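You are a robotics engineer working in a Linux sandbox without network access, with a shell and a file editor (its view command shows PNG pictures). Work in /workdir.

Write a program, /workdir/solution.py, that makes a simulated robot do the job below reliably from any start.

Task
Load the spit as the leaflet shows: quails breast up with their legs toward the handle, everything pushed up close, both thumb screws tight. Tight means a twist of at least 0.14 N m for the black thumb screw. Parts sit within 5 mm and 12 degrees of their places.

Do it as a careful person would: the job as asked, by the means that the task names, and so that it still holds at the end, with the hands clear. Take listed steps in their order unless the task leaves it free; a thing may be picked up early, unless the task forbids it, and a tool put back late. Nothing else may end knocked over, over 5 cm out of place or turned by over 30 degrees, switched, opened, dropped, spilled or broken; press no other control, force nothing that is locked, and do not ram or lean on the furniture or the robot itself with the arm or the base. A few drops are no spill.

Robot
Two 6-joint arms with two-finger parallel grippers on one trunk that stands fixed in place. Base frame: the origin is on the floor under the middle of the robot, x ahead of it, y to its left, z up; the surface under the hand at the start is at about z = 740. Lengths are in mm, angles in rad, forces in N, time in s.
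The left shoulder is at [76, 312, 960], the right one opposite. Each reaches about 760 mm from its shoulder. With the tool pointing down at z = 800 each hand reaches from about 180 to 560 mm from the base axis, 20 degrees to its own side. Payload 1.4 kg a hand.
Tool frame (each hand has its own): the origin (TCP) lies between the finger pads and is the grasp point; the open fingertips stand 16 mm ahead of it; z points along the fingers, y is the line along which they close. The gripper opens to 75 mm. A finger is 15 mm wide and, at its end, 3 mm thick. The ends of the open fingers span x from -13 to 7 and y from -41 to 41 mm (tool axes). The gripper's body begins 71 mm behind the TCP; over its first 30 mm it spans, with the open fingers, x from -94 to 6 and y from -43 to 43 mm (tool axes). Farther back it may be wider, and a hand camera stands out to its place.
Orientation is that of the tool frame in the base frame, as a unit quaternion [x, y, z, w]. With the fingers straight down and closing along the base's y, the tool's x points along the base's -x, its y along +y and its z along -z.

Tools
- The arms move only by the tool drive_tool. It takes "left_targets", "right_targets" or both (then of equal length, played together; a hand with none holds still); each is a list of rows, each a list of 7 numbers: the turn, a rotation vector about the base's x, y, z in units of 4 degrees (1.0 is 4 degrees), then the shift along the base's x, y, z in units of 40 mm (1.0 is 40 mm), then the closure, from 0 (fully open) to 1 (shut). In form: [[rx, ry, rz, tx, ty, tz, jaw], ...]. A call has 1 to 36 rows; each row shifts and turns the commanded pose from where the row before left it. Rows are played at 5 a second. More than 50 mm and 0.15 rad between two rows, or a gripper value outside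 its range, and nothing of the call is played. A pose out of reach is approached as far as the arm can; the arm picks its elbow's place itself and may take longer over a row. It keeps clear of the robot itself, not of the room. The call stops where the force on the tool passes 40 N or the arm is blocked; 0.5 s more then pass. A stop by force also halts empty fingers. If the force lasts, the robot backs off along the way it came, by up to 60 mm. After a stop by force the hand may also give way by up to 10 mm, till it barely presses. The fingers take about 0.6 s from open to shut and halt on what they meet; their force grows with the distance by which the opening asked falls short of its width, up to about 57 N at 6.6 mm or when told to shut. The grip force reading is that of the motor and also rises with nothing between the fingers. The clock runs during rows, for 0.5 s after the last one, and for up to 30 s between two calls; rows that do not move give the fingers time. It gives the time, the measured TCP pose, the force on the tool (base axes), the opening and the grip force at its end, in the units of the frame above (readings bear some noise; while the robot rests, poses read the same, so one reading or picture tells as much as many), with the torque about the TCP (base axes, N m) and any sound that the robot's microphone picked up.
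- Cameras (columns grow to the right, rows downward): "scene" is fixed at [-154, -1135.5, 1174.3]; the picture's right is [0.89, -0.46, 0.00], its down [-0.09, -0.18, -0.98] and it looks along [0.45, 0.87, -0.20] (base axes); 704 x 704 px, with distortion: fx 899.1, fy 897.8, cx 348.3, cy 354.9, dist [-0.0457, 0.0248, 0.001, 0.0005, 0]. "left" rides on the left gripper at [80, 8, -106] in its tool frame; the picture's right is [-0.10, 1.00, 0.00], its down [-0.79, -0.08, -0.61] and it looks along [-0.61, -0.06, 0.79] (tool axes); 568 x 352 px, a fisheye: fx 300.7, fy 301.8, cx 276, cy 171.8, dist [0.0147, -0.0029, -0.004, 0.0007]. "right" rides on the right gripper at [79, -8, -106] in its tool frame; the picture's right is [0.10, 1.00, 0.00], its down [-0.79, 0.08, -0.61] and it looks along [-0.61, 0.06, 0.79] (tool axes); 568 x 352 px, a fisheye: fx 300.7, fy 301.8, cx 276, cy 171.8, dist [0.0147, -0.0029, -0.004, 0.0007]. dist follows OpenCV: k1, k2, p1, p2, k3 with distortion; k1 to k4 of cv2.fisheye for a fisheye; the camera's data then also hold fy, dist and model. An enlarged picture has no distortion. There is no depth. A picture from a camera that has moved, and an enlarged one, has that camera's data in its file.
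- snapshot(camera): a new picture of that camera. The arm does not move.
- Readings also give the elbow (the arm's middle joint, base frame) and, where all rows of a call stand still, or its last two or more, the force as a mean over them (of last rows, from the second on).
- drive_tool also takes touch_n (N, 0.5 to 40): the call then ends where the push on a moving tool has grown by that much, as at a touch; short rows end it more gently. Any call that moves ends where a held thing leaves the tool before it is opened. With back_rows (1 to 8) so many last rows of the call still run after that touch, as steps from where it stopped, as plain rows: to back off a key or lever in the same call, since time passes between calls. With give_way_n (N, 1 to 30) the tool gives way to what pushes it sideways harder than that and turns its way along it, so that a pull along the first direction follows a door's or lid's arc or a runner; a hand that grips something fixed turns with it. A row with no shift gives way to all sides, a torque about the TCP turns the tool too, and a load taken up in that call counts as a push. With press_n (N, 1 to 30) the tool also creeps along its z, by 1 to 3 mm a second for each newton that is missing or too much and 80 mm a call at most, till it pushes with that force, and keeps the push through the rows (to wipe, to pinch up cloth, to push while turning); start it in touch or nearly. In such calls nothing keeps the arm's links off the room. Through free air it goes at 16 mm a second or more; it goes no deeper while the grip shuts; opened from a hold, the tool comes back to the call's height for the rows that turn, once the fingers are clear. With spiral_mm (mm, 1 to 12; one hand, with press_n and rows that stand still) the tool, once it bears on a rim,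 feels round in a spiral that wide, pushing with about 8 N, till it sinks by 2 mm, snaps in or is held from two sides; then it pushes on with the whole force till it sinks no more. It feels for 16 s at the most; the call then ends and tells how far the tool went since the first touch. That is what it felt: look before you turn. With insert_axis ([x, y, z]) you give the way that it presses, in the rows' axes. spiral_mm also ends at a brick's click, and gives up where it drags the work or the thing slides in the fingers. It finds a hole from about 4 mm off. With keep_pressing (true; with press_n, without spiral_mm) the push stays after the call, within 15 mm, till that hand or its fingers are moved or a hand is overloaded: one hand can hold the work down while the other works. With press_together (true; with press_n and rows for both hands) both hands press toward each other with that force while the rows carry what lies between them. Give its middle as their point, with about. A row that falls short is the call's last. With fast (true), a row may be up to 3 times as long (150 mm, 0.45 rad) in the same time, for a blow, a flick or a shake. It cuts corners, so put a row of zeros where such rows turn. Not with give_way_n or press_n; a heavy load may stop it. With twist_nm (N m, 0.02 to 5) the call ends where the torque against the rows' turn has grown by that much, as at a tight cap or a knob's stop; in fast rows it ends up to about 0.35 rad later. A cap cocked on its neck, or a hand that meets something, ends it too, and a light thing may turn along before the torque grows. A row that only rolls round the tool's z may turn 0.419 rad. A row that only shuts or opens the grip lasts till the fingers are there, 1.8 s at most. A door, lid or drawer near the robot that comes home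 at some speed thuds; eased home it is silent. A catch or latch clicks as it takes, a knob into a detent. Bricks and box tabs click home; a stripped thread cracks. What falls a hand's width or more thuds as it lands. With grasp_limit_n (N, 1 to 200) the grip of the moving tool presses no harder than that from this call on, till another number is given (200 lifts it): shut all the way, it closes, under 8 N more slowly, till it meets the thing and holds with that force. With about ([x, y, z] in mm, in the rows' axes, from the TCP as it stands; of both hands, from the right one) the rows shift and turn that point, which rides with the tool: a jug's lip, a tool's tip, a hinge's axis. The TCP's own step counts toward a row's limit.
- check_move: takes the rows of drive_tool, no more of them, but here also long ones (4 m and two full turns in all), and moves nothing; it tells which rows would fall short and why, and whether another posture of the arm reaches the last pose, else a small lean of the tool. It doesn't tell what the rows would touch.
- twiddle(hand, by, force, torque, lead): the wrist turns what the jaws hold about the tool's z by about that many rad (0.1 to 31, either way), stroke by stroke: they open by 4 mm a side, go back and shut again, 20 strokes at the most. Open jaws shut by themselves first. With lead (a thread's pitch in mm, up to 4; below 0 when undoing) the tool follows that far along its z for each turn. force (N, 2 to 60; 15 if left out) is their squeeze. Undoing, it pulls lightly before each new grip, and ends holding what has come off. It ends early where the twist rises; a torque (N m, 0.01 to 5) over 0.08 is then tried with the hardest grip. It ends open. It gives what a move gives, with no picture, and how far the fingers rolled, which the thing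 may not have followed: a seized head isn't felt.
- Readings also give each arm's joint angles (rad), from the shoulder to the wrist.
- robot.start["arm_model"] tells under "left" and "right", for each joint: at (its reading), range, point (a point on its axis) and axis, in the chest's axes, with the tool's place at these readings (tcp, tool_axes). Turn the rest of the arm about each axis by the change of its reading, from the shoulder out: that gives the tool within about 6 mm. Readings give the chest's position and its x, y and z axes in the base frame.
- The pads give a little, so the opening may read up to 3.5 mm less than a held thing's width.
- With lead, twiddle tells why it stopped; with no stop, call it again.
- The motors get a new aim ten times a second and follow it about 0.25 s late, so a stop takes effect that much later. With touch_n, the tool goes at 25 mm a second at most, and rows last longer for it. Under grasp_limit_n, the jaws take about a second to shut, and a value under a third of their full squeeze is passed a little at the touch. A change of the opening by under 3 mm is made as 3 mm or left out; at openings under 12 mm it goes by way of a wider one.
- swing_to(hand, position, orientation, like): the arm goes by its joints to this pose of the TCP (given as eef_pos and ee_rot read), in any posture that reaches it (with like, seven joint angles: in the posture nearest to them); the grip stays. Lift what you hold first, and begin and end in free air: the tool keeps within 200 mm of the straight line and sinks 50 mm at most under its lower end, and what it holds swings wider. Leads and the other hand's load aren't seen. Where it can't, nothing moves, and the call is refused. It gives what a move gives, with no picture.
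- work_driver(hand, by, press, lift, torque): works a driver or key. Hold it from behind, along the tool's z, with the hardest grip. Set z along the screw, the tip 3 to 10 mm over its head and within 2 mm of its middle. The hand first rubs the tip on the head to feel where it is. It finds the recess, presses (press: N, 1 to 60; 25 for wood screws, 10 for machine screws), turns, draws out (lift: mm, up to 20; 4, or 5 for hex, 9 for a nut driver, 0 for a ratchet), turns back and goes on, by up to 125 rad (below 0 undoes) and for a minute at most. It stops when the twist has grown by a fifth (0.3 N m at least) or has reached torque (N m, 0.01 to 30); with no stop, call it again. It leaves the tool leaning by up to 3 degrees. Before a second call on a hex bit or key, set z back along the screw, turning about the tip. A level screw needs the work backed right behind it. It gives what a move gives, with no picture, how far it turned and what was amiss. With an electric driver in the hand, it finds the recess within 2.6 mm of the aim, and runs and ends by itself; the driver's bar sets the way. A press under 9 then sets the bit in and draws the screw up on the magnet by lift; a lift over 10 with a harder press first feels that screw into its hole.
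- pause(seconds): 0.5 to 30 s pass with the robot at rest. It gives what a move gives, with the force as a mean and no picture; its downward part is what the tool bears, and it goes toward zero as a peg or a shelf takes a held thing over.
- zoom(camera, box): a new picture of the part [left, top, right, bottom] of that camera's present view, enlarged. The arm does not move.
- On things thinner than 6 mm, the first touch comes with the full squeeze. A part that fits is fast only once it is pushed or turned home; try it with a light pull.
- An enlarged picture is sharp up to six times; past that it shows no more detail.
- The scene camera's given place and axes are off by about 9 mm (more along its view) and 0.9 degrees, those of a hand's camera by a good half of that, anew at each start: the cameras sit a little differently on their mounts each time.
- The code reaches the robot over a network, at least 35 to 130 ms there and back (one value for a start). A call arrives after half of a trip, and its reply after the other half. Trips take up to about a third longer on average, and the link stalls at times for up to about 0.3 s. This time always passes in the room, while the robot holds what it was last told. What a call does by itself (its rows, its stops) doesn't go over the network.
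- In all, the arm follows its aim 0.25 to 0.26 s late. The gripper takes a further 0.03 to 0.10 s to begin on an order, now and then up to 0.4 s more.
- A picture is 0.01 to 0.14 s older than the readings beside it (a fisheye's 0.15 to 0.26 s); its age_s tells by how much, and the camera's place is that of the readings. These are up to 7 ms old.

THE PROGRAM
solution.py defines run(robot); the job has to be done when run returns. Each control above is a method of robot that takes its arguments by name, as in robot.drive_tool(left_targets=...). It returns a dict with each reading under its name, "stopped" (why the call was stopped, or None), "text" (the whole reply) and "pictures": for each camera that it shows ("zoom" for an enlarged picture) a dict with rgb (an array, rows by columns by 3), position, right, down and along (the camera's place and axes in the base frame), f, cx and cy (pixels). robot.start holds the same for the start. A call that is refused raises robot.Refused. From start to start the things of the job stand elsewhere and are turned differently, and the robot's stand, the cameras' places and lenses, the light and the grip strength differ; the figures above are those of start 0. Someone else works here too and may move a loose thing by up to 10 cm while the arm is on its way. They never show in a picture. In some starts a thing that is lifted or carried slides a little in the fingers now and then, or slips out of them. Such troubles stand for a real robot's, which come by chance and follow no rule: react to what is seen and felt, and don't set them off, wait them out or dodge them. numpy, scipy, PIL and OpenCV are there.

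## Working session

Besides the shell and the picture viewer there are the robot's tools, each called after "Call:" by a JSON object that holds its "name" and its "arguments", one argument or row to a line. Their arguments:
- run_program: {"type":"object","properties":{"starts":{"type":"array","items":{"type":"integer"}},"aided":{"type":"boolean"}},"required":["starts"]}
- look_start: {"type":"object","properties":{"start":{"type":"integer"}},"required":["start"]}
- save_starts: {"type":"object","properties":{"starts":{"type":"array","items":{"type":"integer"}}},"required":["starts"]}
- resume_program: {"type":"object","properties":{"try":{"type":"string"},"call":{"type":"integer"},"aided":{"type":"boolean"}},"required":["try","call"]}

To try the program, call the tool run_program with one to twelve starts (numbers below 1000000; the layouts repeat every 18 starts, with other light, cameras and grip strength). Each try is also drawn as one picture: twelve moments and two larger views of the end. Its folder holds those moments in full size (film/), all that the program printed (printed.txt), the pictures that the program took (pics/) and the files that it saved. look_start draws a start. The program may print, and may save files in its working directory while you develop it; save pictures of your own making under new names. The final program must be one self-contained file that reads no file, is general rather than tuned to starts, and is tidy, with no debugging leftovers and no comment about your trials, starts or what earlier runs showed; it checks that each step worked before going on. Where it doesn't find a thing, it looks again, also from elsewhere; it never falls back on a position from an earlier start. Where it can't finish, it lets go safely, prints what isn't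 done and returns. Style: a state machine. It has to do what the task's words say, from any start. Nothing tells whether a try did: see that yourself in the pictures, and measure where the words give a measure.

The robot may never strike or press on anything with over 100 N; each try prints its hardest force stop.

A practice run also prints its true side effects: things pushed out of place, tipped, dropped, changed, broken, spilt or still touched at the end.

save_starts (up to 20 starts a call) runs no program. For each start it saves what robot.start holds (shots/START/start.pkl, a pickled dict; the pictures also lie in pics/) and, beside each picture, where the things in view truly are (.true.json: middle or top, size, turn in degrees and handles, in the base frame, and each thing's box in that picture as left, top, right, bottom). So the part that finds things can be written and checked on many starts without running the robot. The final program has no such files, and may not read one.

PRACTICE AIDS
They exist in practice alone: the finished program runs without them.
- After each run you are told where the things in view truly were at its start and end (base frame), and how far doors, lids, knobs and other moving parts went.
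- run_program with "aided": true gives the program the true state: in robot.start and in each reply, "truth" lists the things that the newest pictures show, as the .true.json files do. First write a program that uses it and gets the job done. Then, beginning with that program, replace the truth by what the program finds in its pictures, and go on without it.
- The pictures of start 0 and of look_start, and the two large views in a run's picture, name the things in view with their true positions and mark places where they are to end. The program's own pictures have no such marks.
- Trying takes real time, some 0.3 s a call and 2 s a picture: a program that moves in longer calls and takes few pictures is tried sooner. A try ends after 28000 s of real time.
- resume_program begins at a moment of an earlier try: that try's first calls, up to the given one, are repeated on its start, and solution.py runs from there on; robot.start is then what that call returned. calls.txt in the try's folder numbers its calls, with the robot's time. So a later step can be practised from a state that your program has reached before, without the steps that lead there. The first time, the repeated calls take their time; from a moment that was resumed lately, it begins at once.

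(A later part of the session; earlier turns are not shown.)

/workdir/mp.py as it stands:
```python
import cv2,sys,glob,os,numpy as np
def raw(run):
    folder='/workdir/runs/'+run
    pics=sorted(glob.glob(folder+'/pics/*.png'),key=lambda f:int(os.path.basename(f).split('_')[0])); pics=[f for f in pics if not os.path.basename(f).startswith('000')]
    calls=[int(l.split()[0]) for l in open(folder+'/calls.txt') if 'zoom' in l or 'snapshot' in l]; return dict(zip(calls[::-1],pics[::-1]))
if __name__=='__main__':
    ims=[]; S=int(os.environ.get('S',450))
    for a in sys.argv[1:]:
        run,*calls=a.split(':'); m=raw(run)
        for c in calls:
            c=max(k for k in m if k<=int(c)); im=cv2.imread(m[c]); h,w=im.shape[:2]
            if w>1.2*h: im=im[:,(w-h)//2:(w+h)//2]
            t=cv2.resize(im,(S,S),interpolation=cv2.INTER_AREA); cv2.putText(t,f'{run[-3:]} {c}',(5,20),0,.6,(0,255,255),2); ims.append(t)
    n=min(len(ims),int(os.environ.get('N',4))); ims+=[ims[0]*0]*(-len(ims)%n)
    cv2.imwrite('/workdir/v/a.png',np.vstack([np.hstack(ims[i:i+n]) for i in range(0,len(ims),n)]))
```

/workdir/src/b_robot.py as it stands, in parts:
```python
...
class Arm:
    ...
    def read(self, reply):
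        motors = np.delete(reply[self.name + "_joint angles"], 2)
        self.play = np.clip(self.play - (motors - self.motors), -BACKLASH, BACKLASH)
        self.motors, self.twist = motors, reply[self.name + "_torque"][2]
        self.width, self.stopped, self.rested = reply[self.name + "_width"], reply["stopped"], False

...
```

```bash
cd /workdir && cat src/e_fit.py; grep -n -B1 -A6 "ROD_END\|COLLAR" src/d_shapes.py; cat mock.py
```

```text
# ---------------------------------------------------------------------------
# Fitting shapes to the edges in pictures
# ---------------------------------------------------------------------------
def sample(image, pixels):
    flat = np.asarray(pixels, np.float32).reshape(-1, pixels.shape[-2], 2)
    return cv2.remap(image, flat, None, cv2.INTER_LINEAR, borderMode=cv2.BORDER_REPLICATE).reshape(
        pixels.shape[:-1] + image.shape[2:])


def edges_in_view(shape, T, view):
    """The visible edge points: places, pixels and the edges' normals in the picture."""
    points, tangents = shape.outline(apply(inverse(T), view.eye))
    points = apply(T, points)
    pixels = view.project(points)
    along = view.project(points + 0.5 * tangents @ T[:3, :3].T) - pixels
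    keep = view.shows(pixels, 4) & (norm(along) > 0.12 * view.scale(T[:3, 3]))
    for thing in view.screens:
        keep[keep] = ~thing.hides(points[keep], view.eye)
    return points[keep], pixels[keep], unit(along[keep])[:, ::-1] * [1, -1]


def edge_offsets(view, pixels, normals, span):
    """For each pixel, how far along its normal the likeliest edge lies, and how clear that edge is."""
    blur = max(0.9, span / 7)
    steps = np.arange(-np.ceil(span / blur * 1.5), np.ceil(span / blur * 1.5) + 1) * blur / 1.5
    slopes = sample(view.slopes(blur), pixels[:, None] + steps[:, None] * normals[:, None]).reshape(
        len(pixels), len(steps), 2, 3)
    across = norm(np.einsum("nskc,nk->nsc", slopes, normals))
    aslant = norm(np.einsum("nskc,nk->nsc", slopes, normals[:, ::-1] * [1, -1]))
    strength = np.maximum(across - 1.5 * aslant, 0)
    before, here, after = across[:, :-2], across[:, 1:-1], across[:, 2:]
    clear = (strength ** 2 / (strength ** 2 + FAINT_EDGE ** 2))[:, 1:-1] * ((here > before) & (here >= after))
    best = (clear * (strength[:, 1:-1] + 1e-6) ** 0.25 * np.exp(-(steps[1:-1] / span) ** 2 * 1.5)).argmax(1)
    before, here, after, clear = (a[np.arange(len(best)), best] for a in (before, here, after, clear))
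    finer = np.clip((after - before) / np.maximum(4 * here - 2 * before - 2 * after, 1e-9), -0.5, 0.5)
    return steps[best + 1] + finer * blur / 1.5, clear


FAINT_EDGE = 0.012


def fit(shape, T, views, spread, spans=(3, 2.5, 1.8, 1.2, 0.8), view_slack=0.9):
    """Pose near T at which the shape's edges match the views, and the share of its edges that were found.

    spread is how far the pose may stray: turns about and shifts along the shape's axes."""
    first = T
    shifts = np.zeros((len(views), 2))
    found = 0.0
    for span in spans:
        size = 6 + shifts.size
        weights = np.r_[np.asarray(spread, float) ** -2, np.full(shifts.size, view_slack ** -2)]
        matrix = np.diag(weights)
        slope = -weights * np.r_[difference(inverse(first) @ T, np.eye(4)), shifts.ravel()]
        lines = []
        for i, view in enumerate(views):
            points, pixels, normals = edges_in_view(shape, T, view)
            if len(points) < 8:
                continue
            scale = view.scale(T[:3, 3])
            offsets, clear = edge_offsets(view, pixels + shifts[i] * scale, normals, max(span * scale, 2.0))
            moved = np.stack([((view.project(points + axis) - pixels) * normals).sum(1) for axis in T[:3, :3].T], 1)
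            rows = np.zeros((len(points), size))
            rows[:, :3], rows[:, 3:6] = np.cross(apply(inverse(T), points), moved) / scale, moved / scale
            rows[:, 6 + 2 * i:8 + 2 * i] = normals
            lines.append(np.c_[rows, offsets / scale, clear, np.full(len(points), max(0.35 * span, 0.8 / scale))])
        if not lines:
            return T, 0.0
        lines = np.concatenate(lines)
        rows, offsets, clear, noise = lines[:, :size], *lines[:, size:].T
        step = np.zeros(size)
        for _ in range(4):
            agree = clear / (1 + ((offsets - rows @ step) / noise) ** 2) ** 2
            weighted = rows.T * agree / (3 * noise) ** 2
            step = np.linalg.solve(matrix + weighted @ rows, slope + weighted @ offsets)
        T = T @ pose(turn(step[:3]), step[3:6])
        shifts += step[6:].reshape(-1, 2)
        found = np.mean(clear * (np.abs(offsets - rows @ step) < 1.5 * noise))
    return T, found


@functools.lru_cache(maxsize=14)
def edge_maps(view, shrink):
    """For eight edge directions, how near each pixel of the shrunk picture is to such an edge, less the clutter."""
    blind = view.blind[::shrink, ::shrink]
    slopes = view.slopes(0.9 * shrink)[::shrink, ::shrink].reshape(*blind.shape, 2, 3)
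    channel = (slopes ** 2).sum(2).argmax(2)
    slope = np.take_along_axis(slopes, channel[..., None, None], 3)[..., 0]
    strength, angle = cv2.cartToPolar(slope[..., 0], slope[..., 1])
    pixels = np.stack(np.meshgrid(*map(np.arange, blind.shape[::-1])), -1)
    way = np.dstack([np.cos(angle), np.sin(angle)])
    crest = (strength >= sample(strength, pixels + way)) & (strength >= sample(strength, pixels - way))
    faint = max(FAINT_EDGE * 1.3, 3.5 * float(np.median(strength)))
    clear = (crest & ~blind) * strength ** 2 / (strength ** 2 + faint ** 2)
    maps = []
    for k in range(8):
        near = clear * cv2.pow(np.cos(angle - k * np.pi / 8), 14)
        near = cv2.GaussianBlur(cv2.dilate(near, np.ones((3, 3), np.uint8)), (0, 0), 0.8)
        maps.append(np.pad(100 * (near - 0.7 * cv2.blur(near, (31, 31))), 1).round().astype(np.int8))
    return np.array(maps)


def grid(reach, step=2.0):
    """Shifts that fill a box with the given half sizes."""
    axes = [np.arange(-(r // step), r // step + 1) * step for r in reach]
    return np.stack(np.meshgrid(*axes), -1).reshape(-1, 3)


def match(shape, T, shifts, views):
    """How well the shape's edges match the views at T, for each of the shifts."""
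    total, weight = np.zeros(len(shifts)), 1e-9
    for view in views:
        _, pixels, normals = edges_in_view(shape, T, view)
        if len(pixels) < 8:
            continue
        every = len(pixels) // 90 + 1
        shrink = max(1, int(view.scale(T[:3, 3]) / 1.2))
        maps = edge_maps(view, shrink)
        moves = np.rint((view.project(T[:3, 3] + shifts) - view.project(T[:3, 3])) / shrink).clip(-999, 999).astype(int)
        _, first, back = np.unique(moves @ [1, 2048], return_index=True, return_inverse=True)
        spots, moves = np.rint(pixels[::every] / shrink).astype(np.int32) + 1, moves[first].astype(np.int32)
        bins = np.rint(np.arctan2(normals[::every, 1], normals[::every, 0]) * 8 / np.pi).astype(int) % 8
        _, height, width = maps.shape
        rows = (spots[:, 1:] + moves[:, 1]).clip(0, height - 1) + (bins[:, None] * height).astype(np.int32)
        scores = maps.take(rows * width + (spots[:, :1] + moves[:, 0]).clip(0, width - 1))
        total += scores.sum(0, dtype=np.int32)[back] * (0.01 * len(pixels) / len(spots))
        weight += len(pixels)
    return total / weight


def search(shape, guesses, shifts, views, spread, best_of=3, **options):
    """The best fit among the guesses, each tried with all the shifts."""
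    tried = []
    for T in guesses:
        scores = match(shape, T, shifts, views) - 0.001 * norm(shifts)
        tried.append((scores.max(), shifted(T, shifts[scores.argmax()])))
    tried.sort(key=lambda entry: -entry[0])
    return max((fit(shape, T, views, spread, **options) for _, T in tried[:best_of]), key=lambda result: result[1])
152-               block((-125, -4, -4), (-73.5, 4, 4))], spacing=5)
153:COLLAR = Shape([block((-40, -20.5, -60), (-14, 20.5, 21.5)), lathe([(-14, 13), (0, 13)]), block((0, -4, -4), (50, 4, 4))])
154-ROD = Shape([[square(0, 4, 4), square(ROD_LENGTH - POINT_LENGTH, 4, 4), square(ROD_LENGTH, 1, 1)]], spacing=4)
155:ROD_END = Shape([[square(-60, 4, 4), square(-POINT_LENGTH, 4, 4), square(0, 1, 1)]], spacing=2)
156-HOLDER = Shape([block((-55, -25, -9), (55, 25, 9))], spacing=6)
157-TRAY = Shape([block((-200, -57.5, -7), (200, 57.5, -3))] +
158-             [block((-200, y - 2, -3), (200, y + 2, 7)) for y in (-55.5, 55.5)] +
159-             [block((x - 2, -57.5, -3), (x + 2, 57.5, 7)) for x in (-198, 198)], spacing=10)
160-LEAFLET = Shape([[np.array([(x, 0, 0), (x, 192, 0), (x, 192, 264), (x, 136, 264)], float) for x in (-210, 210)]],
161-                spacing=15)
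from layouts import *
import lib,traceback
G=lib.__dict__
G['FRICTION']*=0; G['SAG']*=0; G['BACKLASH']*=0; G['GIVE']*=0
start=pickle.load(open('shots/0/start.pkl','rb'))
class R:
    Refused=type('Refused',(Exception,),{})
    def __init__(s): s.start=start; s.calls=0; s.rows=0; s.pics=0
JOB=[None]; VERB=os.environ.get('V')
def out(*a):
    if VERB: print(*a,flush=True)
def callers(): return [f.name for f in traceback.extract_stack()]
def drive(rows_of,**o):
    for arm,rows in rows_of.items():
        arm.robot.calls+=(len(rows)+35)//36; arm.robot.rows+=len(rows)
        was=arm.motors; arm.motors=arm.aim-arm.strain; arm.stopped=None
        arm.width=max(arm.opening,arm.held.hw if arm.held else 0)
        if arm.opening==0 and not arm.held:
            f=sys._getframe()
            while f:
                if f.f_code.co_name in('take','turn_knob') and 'use' not in callers():
                    arm.width=f.f_locals['option'].width-1
                    if 'thing' in f.f_locals: f.f_locals['thing'].hw=arm.width
                f=f.f_back
        if 'twist_nm' in o:
            arm.turns=getattr(arm,'turns',0)+sum(abs(r[2]) for r in rows)*deg(4)
            if arm.turns>37: arm.stopped='torque grew'; arm.motors=was
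G['drive']=drive
def aims(s,path,load=None): return list(path)
Arm.aims_along=aims; Arm.learn_lag=lambda s,b:0; Arm.rest=lambda s:0
def zoom(s,p=None,size=0):
    s.robot.pics+=1; v=View(s.wide_picture,s.tool@s.mount); return v
Arm.zoom=Arm.snapshot=zoom
G['locate']=lambda name,guesses,*a:(guesses[0],.9)
Loader.rod_error=lambda *a:np.zeros(3)
G["true_way_up"]=lambda T,v:T
Loader.fit_handle=lambda j,s,v,r:(j.slot(s),.9)
G['bore_fits']=lambda *a:[[1,0]]; G['is_black']=lambda *a:True
slide=Arm.slide
def slide2(arm,start,d,dist,limit,*a,**k):
    who=sys._getframe(1); j=JOB[0]
    if who.f_code.co_name in('push_home','spike','carry','stab'):
        s=who.f_locals['s'] if who.f_code.co_name=='push_home' else j.station(start@inverse(arm.grasp)); dist=min(dist,s-j.step.seat)
    if who.f_code.co_name=='put_down': dist=7
    if who.f_code.co_name=='drag': dist=6
    if who.f_code.co_name=='insert': dist=3.05+LEAD_IN
    return slide(arm,start,d,dist,limit,*a,**k)
Arm.slide=slide2
def sm(j,arm,fork):
    top=apply(fork.T,BOSS_TOP*EZ); m=top-apply(arm.held_pose,SCREW_REACH*EX)
    if m[2]<-8:
        L=[top-(a.tool@a.mount)[:3,3] for a in (arm,arm.partner)]
        print('   watch',arm.name,top,*['az %.0f el %.0f d %.0f;'%(57.3*np.arctan2(l[1],l[0]),-57.3*np.arcsin(unit(l)[2]),norm(l)) for l in L],'gap %.0f'%min(p.gap(o,200.) for p in hand_at(arm.tool,24) for o in hand_at(arm.partner.tool,75)))
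    return m
Screwer.seen_miss=sm
sp=Loader.spike
def sp2(j,arm,step,o):
    print('   spike',arm.name,'look %.2f'%-unit((arm.grasp@arm.mount)[:3,3])[0],'z',arm.grasp[:3,2]*57.3); return sp(j,arm,step,o)
Loader.spike=sp2
ms=Screwer.measure_screw
def ms2(j,s,f):
    r=ms(j,s,f)
    for a in j.arms: a.turns=0
    return r
Screwer.measure_screw=ms2
route=World.route; STAT=[]
def route2(w,arm,goal,*a):
    t0=time.time(); p=route(w,arm,goal,*a); dt=time.time()-t0
    ends=min(w.arm_gap(arm,arm.q),w.arm_gap(arm,goal)); g=min(w.arm_gap(arm,q) for q in p[::2]+[goal]); STAT.append((dt,len(p)))
    if g<min(ends,6)-2.5 or dt>4 or len(p)>80: print('   route gap %.1f ends %.1f rows %d %.1fs'%(g,ends,len(p),dt),callers()[-6:-2])
    return p
World.route=route2
tr=Job.transfer
def tr2(j,t,m):
    a=t.place[:2].copy(); t0=time.time(); tr(j,t,m); print('   transfer',t.name,a,'->',t.place[:2],sys._getframe(1).f_code.co_name,'%.0fs'%(time.time()-t0),flush=True)
Job.transfer=tr2
dr=Hands.drag
def dr2(j,*a): print('   DRAG'); dr(j,*a)
Hands.drag=dr2
lf=Hands.lift
def lf2(j,arm,t,o):
    c=grip_cost(j.world,arm,t.T,o,(t,))
    if c>2.8: print('   lift cost %.1f'%c,t.name,arm.name,sys._getframe(1).f_code.co_name)
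    lf(j,arm,t,o)
Hands.lift=lf2
bs=Screwer.best_swing
def bs2(j,*a):
    r=bs(j,*a); print('   swing',r[0].name,'tilt %.2f'%(2*r[1].cost),'%.2f'%(r[2]-r[3])); return r
Screwer.best_swing=bs2
def mock(s):
    j0=layout(s); rb=R(); job=JOB[0]=Job(rb); job.world,job.rod,job.length=j0.world,j0.rod,448.
    for a in job.arms: a.in_step=True; a.motors=a.aim=SURVEY_JOINTS[-1].copy(); a.command=forward(a.aim,a.side)
    state='clear'; T0=time.time(); seq=[]; STAT.clear()
    print('== layout',s,job.rod.place,flush=True)
    while state and state not in('recover','give_up'):
        out(state,job.step.name if job.step else 'screw'); seq.append(state)
        try: state=job.enter(state)
        except Exception: traceback.print_exc(limit=-4); break
    print('   end',state,len(job.loaded),len(job.screws),'changes',seq.count('change_hands'),'calls',rb.calls,'rows',rb.rows,'pics',rb.pics,'cpu %.0f'%(time.time()-T0),'routes %d %.0fs'%(len(STAT),sum(x[0] for x in STAT)),flush=True)
    return job
if __name__=='__main__':
    for s in map(int,sys.argv[1:]): mock(s)
```

```bash
cd /workdir && N=4 S=420 python mp.py 057_start117:142:145:148:152:155:158:263:279 058_start117:153:156:159:441; sed -n 36,130p runs/058_start117/log.txt | cut -c1-200
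```

```text
 140 STATE gauge bearing
 149   gauge fit 0.52
 159   gauge fit 0.82
 159   rod [535.6 140.5 820.0] x[-0.0 -57.3 0.1] z[0.0 0.1 57.3] 445.9392511250319
 160 CHECK clear (27s) call 160 t 251.9
 160 STATE clear bearing
 167   observe double fork 0.57 [577.5 13.1 751.2] y-133.3 r[-0.1 -0.5 0.0] d[1.5 -0.8 0.9] TRUE [583, 13, 751] y-133 t0
 167   transfer left c4.0 [-3.0 3.0 20.0] x[28.6 -43.9 -23.3] z[3.5 28.6 -49.5] to [400.0 -130.0 751.0] x[-57.3 0.0 0.0] z[0.0 0.0 57.3] 0.0s
 171   last_look double fork 0.68 [579.0 11.6 751.6] y-132.8 r[0.6 0.1 0.5] d[0.0 2.1 0.5] TRUE [583, 13, 751] y-133 t0
 176 TROUBLE Trouble the fingers did not get hold of the double fork ['clear', 'transfer', 'lift', 'take', 'failure']
 176 CHECK recover (39s) call 176 t 297.2
 176 STATE recover bearing
 189   observe double fork 0.68 [575.7 7.2 750.5] y-134.0 r[0.1 0.3 -0.6] d[5.5 2.7 -0.6] TRUE [580, 7, 751] y-134 t0
 190 CHECK clear (17s) call 190 t 322.3
 190 STATE clear bearing
 196   observe double fork 0.58 [574.0 7.4 749.9] y-133.8 r[-0.0 0.1 0.2] d[1.0 -1.2 -0.9] TRUE [580, 7, 751] y-134 t0
 200   last_look double fork 0.47 [573.5 4.5 748.1] y-136.4 r[0.8 0.2 -2.7] d[2.2 2.0 -2.4] TRUE [580, 7, 751] y-134 t0
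 208   slide left 9.9/14.5 r[-0.5 -0.4 0.0] d[1.6 -1.7 0.1] 0.0
 212   dragged double fork left [557.5 5.8 771.0] x[11.3 -56.0 -4.7] z[51.8 12.3 -21.3] [-41.8 43.0 -0.0] [525.2 52.9 750.6]
 220   observe double fork 0.04 [525.5 50.9 752.5] y-120.0 r[0.0 -0.0 13.8] d[1.2 1.5 2.0] TRUE [492, 101, 751] y-73 t0
 220 TROUBLE Missing the double fork is not where it was ['_run_module_as_main', '_run_code', '<module>', 'clear', 'transfer', 'observe']
 226   observe double fork 0.70 [575.4 7.2 749.3] y-134.2 r[-0.1 -0.4 -0.4] d[-1.1 1.5 -1.3] TRUE [580, 7, 751] y-134 t0
 227 CHECK clear (73s) call 227 t 405.7
 227 STATE clear bearing
 233   observe double fork 0.55 [573.5 6.7 753.5] y-134.3 r[-0.6 -0.3 -0.2] d[1.7 -0.7 3.2] TRUE [580, 7, 751] y-134 t0
 233   transfer left c5.1 [40.1 -16.6 9.8] x[-51.2 -13.6 21.9] z[-25.8 27.0 -43.4] to [400.0 -130.0 752.4] x[-55.5 0.0 14.2] z[14.2 0.0 55.5] 0.0s
 238   last_look double fork 0.57 [573.2 6.2 751.8] y-134.5 r[0.0 0.0 -0.1] d[0.7 -0.4 -0.3] TRUE [580, 7, 751] y-134 t0
 242 TROUBLE Trouble the fingers did not get hold of the double fork ['clear', 'transfer', 'lift', 'take', 'failure']
 242 CHECK recover (38s) call 242 t 446.3
 242 STATE recover bearing
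 256   observe double fork 0.56 [574.3 8.1 751.3] y-135.4 r[-0.0 0.6 -1.0] d[-1.5 -1.0 -0.8] TRUE [580, 7, 751] y-136 t0
 257 CHECK clear (21s) call 257 t 477.6
 257 STATE clear bearing
 263   observe double fork 0.58 [575.0 7.8 749.4] y-135.5 r[0.3 0.2 -0.1] d[-0.3 0.7 -1.7] TRUE [580, 7, 751] y-136 t0
 267   last_look double fork 0.48 [573.6 5.7 747.5] y-136.3 r[0.5 -0.0 -0.8] d[2.1 1.0 -2.9] TRUE [580, 7, 751] y-136 t0
 275   slide left 9.7/14.5 r[-0.4 -0.5 0.2] d[1.5 -0.2 0.1] 0.0
 279   dragged double fork left [558.3 6.2 770.9] x[11.3 -56.0 -4.7] z[51.8 12.3 -21.3] [-41.8 43.0 -0.0] [527.5 51.7 750.4]
 287   observe double fork 0.04 [521.7 61.1 756.4] y-120.7 r[0.0 -0.3 14.8] d[-2.4 -10.9 5.8] TRUE [491, 103, 751] y-74 t1
 287 TROUBLE Missing the double fork is not where it was ['_run_module_as_main', '_run_code', '<module>', 'clear', 'transfer', 'observe']
 293   observe double fork 0.70 [575.0 7.3 751.0] y-136.0 r[-0.1 -0.5 -0.5] d[-0.1 0.8 0.7] TRUE [580, 7, 751] y-136 t0
 294 CHECK clear (77s) call 294 t 565.0
 294 STATE clear bearing
 300   observe double fork 0.69 [575.1 7.3 750.8] y-136.1 r[-0.2 -0.2 -0.1] d[-0.1 0.0 -0.2] TRUE [580, 7, 751] y-136 t0
 300   transfer left c5.9 [-34.5 3.4 12.0] x[57.3 -1.0 1.6] z[1.9 29.2 -49.3] to [365.0 -130.0 751.0] x[-57.3 0.0 0.0] z[0.0 0.0 57.3] 0.1s
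 304   last_look double fork 0.45 [572.5 5.6 750.5] y-135.8 r[0.3 -0.0 0.3] d[3.1 -0.5 -0.5] TRUE [580, 7, 751] y-136 t0
 310 TROUBLE Trouble the fingers did not get hold of the double fork ['clear', 'transfer', 'lift', 'take', 'failure']
 310 CHECK recover (39s) call 310 t 605.3
 310 STATE recover bearing
 324   observe double fork 0.66 [573.6 5.7 750.1] y-131.2 r[0.9 0.1 4.9] d[2.2 0.2 -0.9] TRUE [578, 6, 751] y-131 t0
 325 CHECK clear (19s) call 325 t 634.5
 325 STATE clear bearing
 331   observe double fork 0.67 [573.4 5.5 750.7] y-131.4 r[-0.9 0.3 -0.2] d[0.2 0.4 0.0] TRUE [578, 6, 751] y-131 t0
 331   transfer left c6.4 [-3.2 3.0 20.0] x[28.5 -44.0 -23.1] z[4.7 28.9 -49.2] to [400.0 -130.0 751.0] x[-57.3 0.0 0.0] z[0.0 0.0 57.3] 0.0s
 335   last_look double fork 0.65 [573.6 3.4 751.3] y-131.5 r[0.2 -0.1 -0.1] d[1.5 1.6 0.5] TRUE [578, 6, 751] y-131 t0
 341 TROUBLE Trouble the fingers did not get hold of the double fork ['clear', 'transfer', 'lift', 'take', 'failure']
 341 CHECK recover (43s) call 341 t 676.7
 341 STATE recover bearing
 353   observe double fork 0.65 [569.5 0.1 752.0] y-131.2 r[1.0 -0.4 0.2] d[6.7 0.7 1.1] TRUE [574, -1, 751] y-131 t0
 354 CHECK clear (16s) call 354 t 699.5
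 354 STATE clear bearing
 361   observe double fork 0.74 [569.7 -1.4 751.1] y-130.9 r[0.7 0.6 0.2] d[1.0 0.7 -0.3] TRUE [574, -1, 751] y-131 t0
 361   transfer left c6.8 [-3.3 3.4 20.1] x[28.5 -44.7 -21.7] z[5.0 27.5 -50.0] to [400.0 -130.0 751.0] x[-57.3 0.0 0.0] z[0.0 0.0 57.3] 0.0s
 366   last_look double fork 0.68 [571.1 -0.2 751.1] y-130.4 r[0.1 -0.1 0.5] d[-1.8 0.3 0.1] TRUE [574, -1, 751] y-131 t0
 370 TROUBLE Trouble the fingers did not get hold of the double fork ['clear', 'transfer', 'lift', 'take', 'failure']
 370 CHECK recover (52s) call 370 t 755.9
 370 STATE recover bearing
 382   observe double fork 0.70 [567.7 -5.5 750.8] y-135.2 r[0.5 -0.3 -4.2] d[4.5 1.1 -0.3] TRUE [572, -5, 751] y-135 t0
 383 CHECK clear (20s) call 383 t 784.7
 383 STATE clear bearing
 390   observe double fork 0.71 [567.5 -6.0 750.6] y-135.3 r[0.4 0.2 -0.1] d[0.4 0.2 -0.3] TRUE [572, -5, 751] y-135 t0
 390   transfer left c6.4 [41.0 -17.0 11.7] x[-51.2 -12.3 22.5] z[-25.7 24.7 -44.9] to [400.0 -130.0 752.4] x[-55.5 0.0 14.2] z[14.2 0.0 55.5] 0.0s
 395   last_look double fork 0.67 [568.0 -2.0 750.0] y-134.7 r[-1.1 0.0 0.6] d[-3.3 -2.5 -0.8] TRUE [572, -5, 751] y-135 t0
 400 TROUBLE Trouble the fingers did not get hold of the double fork ['clear', 'transfer', 'lift', 'take', 'failure']
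 400 CHECK recover (48s) call 400 t 835.1
 400 STATE recover bearing
 413   observe double fork 0.65 [569.4 -4.7 747.9] y-129.3 r[-0.5 -0.3 6.0] d[-2.3 0.4 -2.9] TRUE [573, -4, 751] y-129 t0
 414 CHECK clear (22s) call 414 t 865.0
 414 STATE clear bearing
 414 CHECK fetch (5s) call 414 t 865.0
 414 STATE fetch bearing
 422   observe bearing 0.88 [360.2 66.9 754.7] y86.2 r[2.0 -0.4 1.1] d[0.4 -1.0 -0.4] TRUE [363, 66, 755] y86 t0
 422   socket [92.6 12.4]
 422   best_mount 0.3 bearing [360.2 67.0 754.9]
 427   last_look bearing 0.90 [359.8 66.9 755.1] y85.0 r[-0.0 0.4 -1.2] d[-0.1 0.4 0.2] TRUE [363, 66, 755] y86 t0
 433   took right bearing 23.8 [-0.0 13.9 19.2] x[-0.0 49.1 -29.5] z[0.0 -29.5 -49.1]
 436   check_hold bearing 0.82 [356.9 61.7 770.9] y86.0 r[0.2 -0.6 1.2] d[0.3 -0.3 -0.1] TRUE [359, 60, 770] y87 t1
 437 CHECK mount (34s) call 437 t 910.4
 437 STATE mount bearing
 441   check_hold bearing 0.84 [533.5 -325.7 817.5] y90.7 r[0.2 -0.2 0.6] d[0.1 -0.2 -0.1] TRUE [536, -327, 818] y91 t1
 441   rod_error [0.0 0.0 0.0]
 449   slide right 37.2/32.0 r[0.5 -0.1 0.3] d[0.8 -0.6 -0.2] 23.8
 451   slide right 16.0/17.0 r[0.4 -0.1 -0.1] d[0.8 -0.0 -0.9] 23.8
 451 CHECK advance (28s) call 451 t 930.8
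 451 SPENT 862 209.583827729 {'swing_to': array([7.0, 3.4, 805.8]), 'pause': array([123.0, 83.5, 7121.9]), 'snapshot': array([36.0, 33.6, 0.0]), 'drive_tool': array([209.0, 467.8, 31302.2]), 'zoom': a
```

View /workdir/v/a.png

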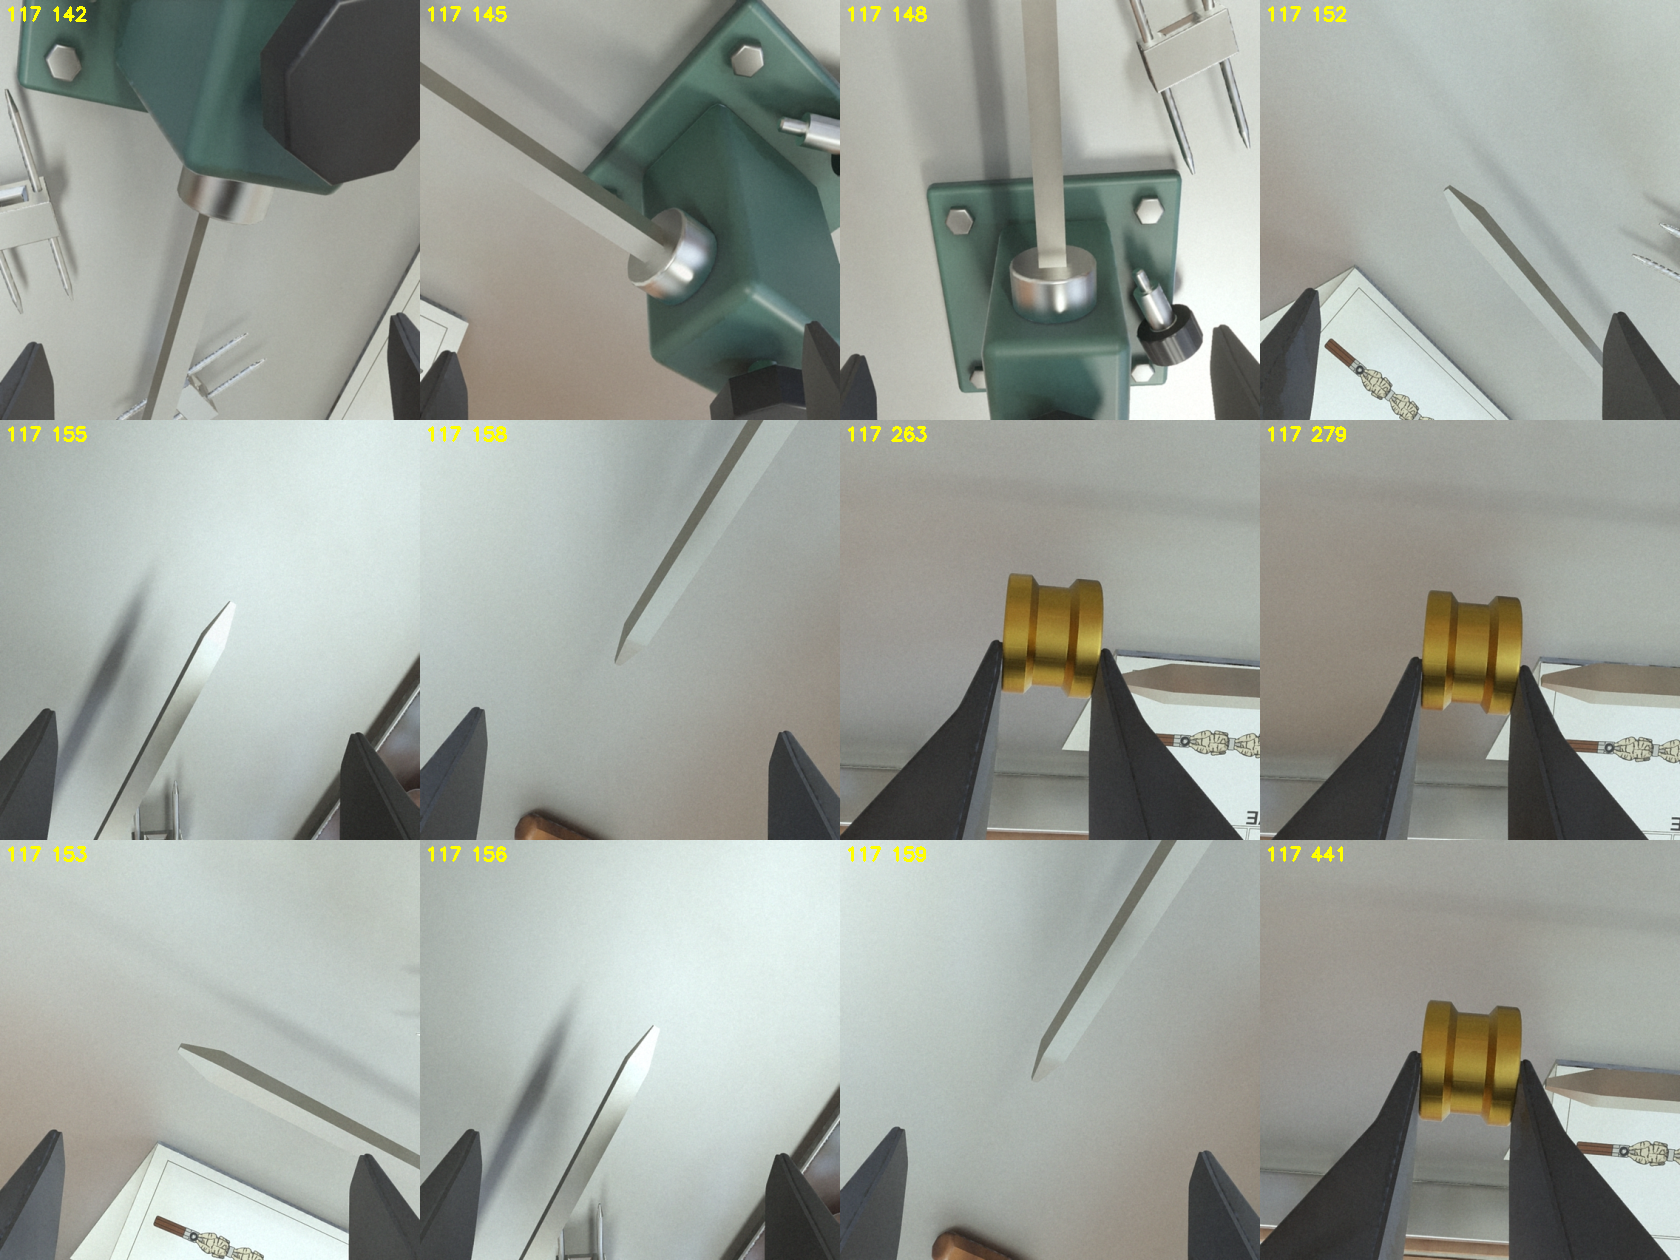

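```bash
cd /workdir && sed -n 1,260p src/b_robot.py; python - <<'E'
from mp import raw
m=raw('057_start117'); print(m[152]); print(open(m[152][:-4]+'.json').read())
E
```

```text
# ---------------------------------------------------------------------------
# Cameras
# ---------------------------------------------------------------------------
class View:
    """A picture with the calibrated pose of its camera."""

    def __init__(self, picture, T):
        self.rgb = picture["rgb"]
        self.T = T
        self.focal = np.array([picture["f"], picture.get("fy", picture["f"])], float)
        self.centre = np.array([picture["cx"], picture["cy"]], float)
        self.dist = picture["dist"] if picture.get("model") == "fisheye" else None
        self.size = np.array(self.rgb.shape[1::-1])
        self.blind = np.zeros(self.rgb.shape[:2], bool)
        self.screens = []

    @property
    def eye(self):
        return self.T[:3, 3]

    def scale(self, point):
        """Pixels to a millimetre at a point."""
        return self.focal[0] / norm(point - self.eye)

    def slopes(self, blur):
        """Change of log brightness over one blur width: along columns and rows, for each colour."""
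        return self._slopes(2 ** (round(2 * np.log2(blur)) / 2))

    @functools.lru_cache(maxsize=10)
    def _slopes(self, blur):
        smooth = cv2.GaussianBlur(np.log(self.rgb.astype(np.float32) + 25), (0, 0), blur)
        return np.concatenate([cv2.Sobel(smooth, -1, *way, ksize=1, scale=blur / 2) for way in ((1, 0), (0, 1))], 2)

    def _fisheye(self, angle):
        return 1 + sum(k * angle ** (2 * i + 2) for i, k in enumerate(self.dist))

    def project(self, points):
        local = (np.asarray(points, float) - self.eye) @ self.T[:3, :3]
        if self.dist is None:
            scale = 1 / np.maximum(local[..., 2], 1e-3)
        else:
            radius = np.maximum(norm(local[..., :2]), 1e-9)
            angle = np.minimum(np.arctan2(radius, local[..., 2]), 1.5)
            scale = angle * self._fisheye(angle) / radius
        return local[..., :2] * scale[..., None] * self.focal + self.centre

    def local_rays(self, pixels):
        xy = (np.asarray(pixels, float) - self.centre) / self.focal
        if self.dist is None:
            return unit(np.concatenate([xy, np.ones_like(xy[..., :1])], -1))
        radius = angle = np.maximum(norm(xy), 1e-9)
        for _ in range(5):
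            angle = radius / self._fisheye(angle)
        return np.concatenate([xy * (np.sin(angle) / radius)[..., None], np.cos(angle)[..., None]], -1)

    def cover(self, things, above=0.0, border=1.2):
        """Marks the part of the picture that things take up as blind, but for pieces that are not above a height."""
        mask = self.blind.astype(np.uint8)
        for thing in things:
            for corners in thing.shape.pieces:
                corners = apply(thing.T, corners)
                if ((corners - self.eye) @ self.T[:3, 2]).min() > 10 and corners[:, 2].max() > above:
                    hull = cv2.convexHull(np.clip(self.project(corners), -9000, 9000).astype(np.int32))
                    cv2.fillConvexPoly(mask, hull, 1)
                    cv2.polylines(mask, [hull], True, 1, 1 + int(2 * border * self.scale(thing.place)))
        self.blind = mask > 0

    def shows(self, pixels, border=2):
        """Which pixels lie in the picture and are not hidden by the hand."""
        inside = ((pixels >= border) & (pixels < self.size - 1 - border)).all(-1)
        index = np.where(inside[..., None], np.rint(pixels), 0).astype(int)
        return inside & ~self.blind[index[..., 1], index[..., 0]]


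def camera_pose(picture):
    axes = np.array([picture["right"], picture["down"], picture["along"]], float).T
    return pose(Rotation.from_matrix(axes).as_matrix(), picture["position"])


# ---------------------------------------------------------------------------
# Arms: soft joints with friction and backlash, driven through Cartesian rows
# ---------------------------------------------------------------------------
FRICTION = np.array([[7.2, 8.2, 8.6, 20.2, 16.3, 15.3], [0, 2.4, 1.9, 3.6, 7.5, 0]]) * 1e-3  # rad, and rad for each N m
SAG = np.array([[0, -1.1, -5.5, 0, 0, 0], [0, -0.5, 0.5, 0, -4.2, 0]]) * 1e-3
BACKLASH = deg([0.19, 0.07, 0.0, 0.04, 0.09, 0.08])
STIFFNESS = np.array([75.0, 75.0, 75.0, 10.0, 10.0, 10.0])
GIVE = deg([0.0, 0.07, 0.045, 0.5, 0.55, 0.0])
WORKING_POSTURE = np.array([0.0, 0.3, 1.8, 1.04, np.pi / 2, 0.0])
FULL_OPENING = 75.0


class Arm:
    """One arm. Its poses and joint angles are the true ones, after calibration."""

    def __init__(self, robot, name, side):
        self.robot, self.name, self.side, self.partner = robot, name, side, None
        self.motors = np.delete(robot.start["arm_model"][name]["at"], 2)
        self.command = forward(self.motors, side)
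        self.aim = self.motors.copy()
        self.wide_picture = robot.start["pictures"][name]
        self.nominal_mount = inverse(self.command) @ camera_pose(self.wide_picture)
        self.set_calibration(np.zeros(19))
        self.play = np.zeros(6)
        self.own_lag, self.recent_lag = np.zeros((2, 6)), np.zeros(6)
        self.way, self.taut, self.strain = np.zeros(6), np.zeros(6), np.zeros(6)
        self.opening = self.width = FULL_OPENING
        self.stopped, self.in_step, self.rested, self.calls, self.twist = None, False, False, 0, 0.0
        self.held, self.grasp, self.held_width, self.taken_at = None, None, 0.0, None

    def set_calibration(self, values):
        """Six joint offsets, the camera's mount, the shoulder's turn, the tool's shift and the amount of backlash."""
        self.calibration, self.offsets, self.slack = values, values[:6], 1 + values[18]
        self.mount = self.nominal_mount @ pose(turn(values[6:9]), values[9:12])
        self.base = turned(np.eye(4), values[12:15], shoulder(self.side))
        exact, offset = (forward(WORKING_POSTURE + share * self.offsets, self.side)[:3, 3] for share in (0, 1))
        self.shift = exact - offset + values[15:18]

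    def shift_at(self, q):
        """The tool's shift makes up for the joint offsets in the working posture; it fades as the arm stretches."""
        bend = (q[2] - ELBOW_BEND) / 2
        x, y, z = self.shift
        lengthwise = np.sin(q[1] + bend) * (x * np.cos(q[0]) - y * self.side * np.sin(q[0])) + z * np.cos(q[1] + bend)
        return self.shift * min(1, 36 * np.sin(bend) / max(abs(lengthwise), 1e-6))

    def joints_for(self, motors, play):
        q = motors + self.offsets + play * self.slack
        return q + GIVE * gravity_load(q, self.side)

    def motors_for(self, q):
        return q - self.offsets - GIVE * gravity_load(q - GIVE * gravity_load(q, self.side), self.side)

    def tool_at(self, q):
        return self.base @ shifted(forward(q, self.side), self.shift_at(q))

    @property
    def q(self):
        return self.joints_for(self.motors, self.play)

    @property
    def tool(self):
        return self.tool_at(self.q)

    @property
    def held_pose(self):
        return self.tool @ inverse(self.grasp)

    def reach(self, T, margin=0.07):
        """Joint angles for a tool pose, or None if a joint would be near its end."""
        T, shift = inverse(self.base) @ T, 0.3 * self.shift
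        for _ in range(6):
            q = solve_joints(shifted(T, -shift), self.side)
            if q is None:
                return None
            used, shift = shift, self.shift_at(q)
            if norm(shift - used) < 0.1:
                break
        if q[2] < ELBOW_BEND + 0.22 + 2 * margin:
            return None
        motors = q - self.offsets
        return q if min((motors - JOINT_LOW).min(), (JOINT_HIGH - motors).min()) > margin else None

    # -- readings
    def read(self, reply):
        motors = np.delete(reply[self.name + "_joint angles"], 2)
        self.play = np.clip(self.play - (motors - self.motors), -BACKLASH, BACKLASH)
        self.motors, self.twist = motors, reply[self.name + "_torque"][2]
        self.width, self.stopped, self.rested = reply[self.name + "_width"], reply["stopped"], False

    def rest(self):
        """The joints creep on for a moment after a move, and pictures lag."""
        if not self.rested:
            self.read(self.robot.pause(seconds=0.5))
            self.rested = True

    def lose_aim(self, reason):
        """After a stop the robot aims at where the arm stands; that is known only roughly until the next swing."""
        self.stopped, self.in_step = reason, False
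        self.aim, self.taut, self.strain = self.motors.copy(), np.zeros(6), np.zeros(6)
        self.command = forward(self.aim, self.side)

    def regain_aim(self):
        """Gives the robot an absolute aim, so that its rows count from a known pose again."""
        self.aim, self.taut = np.clip(self.motors, JOINT_LOW + 0.03, JOINT_HIGH - 0.03), np.zeros(6)
        self.command = forward(self.aim, self.side)
        try:
            self.read(self.robot.swing_to(hand=self.name, position=self.command[:3, 3].tolist(),
                                          orientation=Rotation.from_matrix(self.command[:3, :3]).as_quat().tolist(),
                                          like=np.insert(self.aim, 2, 0).tolist()))
            self.in_step, self.calls = True, 0
        except self.robot.Refused:
            pass

    def keep_in_step(self):
        """In free air: regains the aim if it is lost, or if it may have drifted over many calls."""
        if not self.in_step or (self.calls > 35 and not self.held):
            self.regain_aim()

    def snapshot(self):
        self.rest()
        return self._view(self.robot.snapshot(camera=self.name)["pictures"][self.name])

    def zoom(self, point, size):
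        """Enlarged picture of about so many mm round a point."""
        self.rest()
        wide = View(self.wide_picture, self.tool @ self.mount)
        half = np.clip(wide.focal[0] * size / 2 / norm(point - wide.eye), 40, wide.size[1] / 2 - 1)
        middle = np.clip(wide.project(point), half, wide.size - half - 0.01)
        box = [float(v) for v in np.r_[middle - half, middle + half]]
        return self._view(self.robot.zoom(camera=self.name, box=box)["pictures"]["zoom"])

    def _view(self, picture):
        view = View(picture, self.tool @ self.mount)
        view.cover(hand_at(self.tool, self.width))
        return view

    # -- rows
    def lag_at(self, q, way):
        """How far each joint stays behind its aim when it comes to q, going its way (+1 or -1)."""
        load = gravity_load(q, self.side)
        own = np.where(way > 0, *self.own_lag) * np.abs(way)
        return SAG[0] + SAG[1] * load + way * (FRICTION[0] + FRICTION[1] * np.abs(load)) + own

    def aims_along(self, path, load=None):
        """Motor aims that make the joints follow a path in spite of their friction and backlash.

        load is the torque (N m) and force (N) that the tool is to exert by the end of the path."""
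        aims = []
        previous = start = self.q
        lead = self.aim - self.strain - self.motors - self.play * self.slack
        first_strain, self.strain = self.strain, np.zeros(6)
        if load is not None:
            self.strain = jacobian(path[-1], self.side).T @ (load * [1, 1, 1, 1e-3, 1e-3, 1e-3]) / STIFFNESS
        for i, q in enumerate(path):
            moves = np.abs(q - previous) > 0.0011
            self.way = np.where(moves, np.sign(q - previous), self.way)
            self.taut = np.where((self.way == self.taut) & (np.abs(q - start) < 0.15), self.taut, 0)
            lag = self.lag_at(q, self.way) + self.recent_lag * np.exp(-norm(q - start)) - 0.002 * self.way * (self.taut == 0)
            lead = np.where(moves, lag + self.way * BACKLASH * self.slack, lead)
            previous = np.where(moves, q, previous)
            strain = first_strain + (self.strain - first_strain) * (i + 1) / len(path)
            aims.append(self.motors_for(previous) + lead + strain)
        return aims

    def rows_to(self, aims, openings):
        """Rows of drive_tool that lead through the motor aims."""
        rows = []
        for aim, opening in zip(aims, openings):
            aim = np.clip(aim, JOINT_LOW + 0.01, JOINT_HIGH - 0.01)
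            aim[2] = max(aim[2], ELBOW_BEND + 0.12)
            size = difference(forward(aim, self.side), self.command)
            count = int(max(norm(size[:3]) / 0.135, norm(size[3:]) / 45)) + 1
            for share in np.arange(1, count + 1) / count:
                T = forward(self.aim + (aim - self.aim) * share, self.side)
                step = difference(T, self.command)
                closure = float(np.clip(1 - opening / FULL_OPENING, 0, 1))
                rows.append([*map(float, step[:3] / deg(4)), *map(float, step[3:] / 40), closure])
                self.command = T
            self.aim, self.opening = aim, opening
        return rows
/workdir/runs/057_start117/pics/178_zoom.png
{"position": [441.8, -353.3, 979.7], "right": [-0.7419, 0.6358, -0.2128], "down": [0.3078, 0.605, 0.7343], "along": [0.5956, 0.4793, -0.6446], "f": 711.1, "cx": 277.1, "cy": 479.5, "age_s": 0.232}
```

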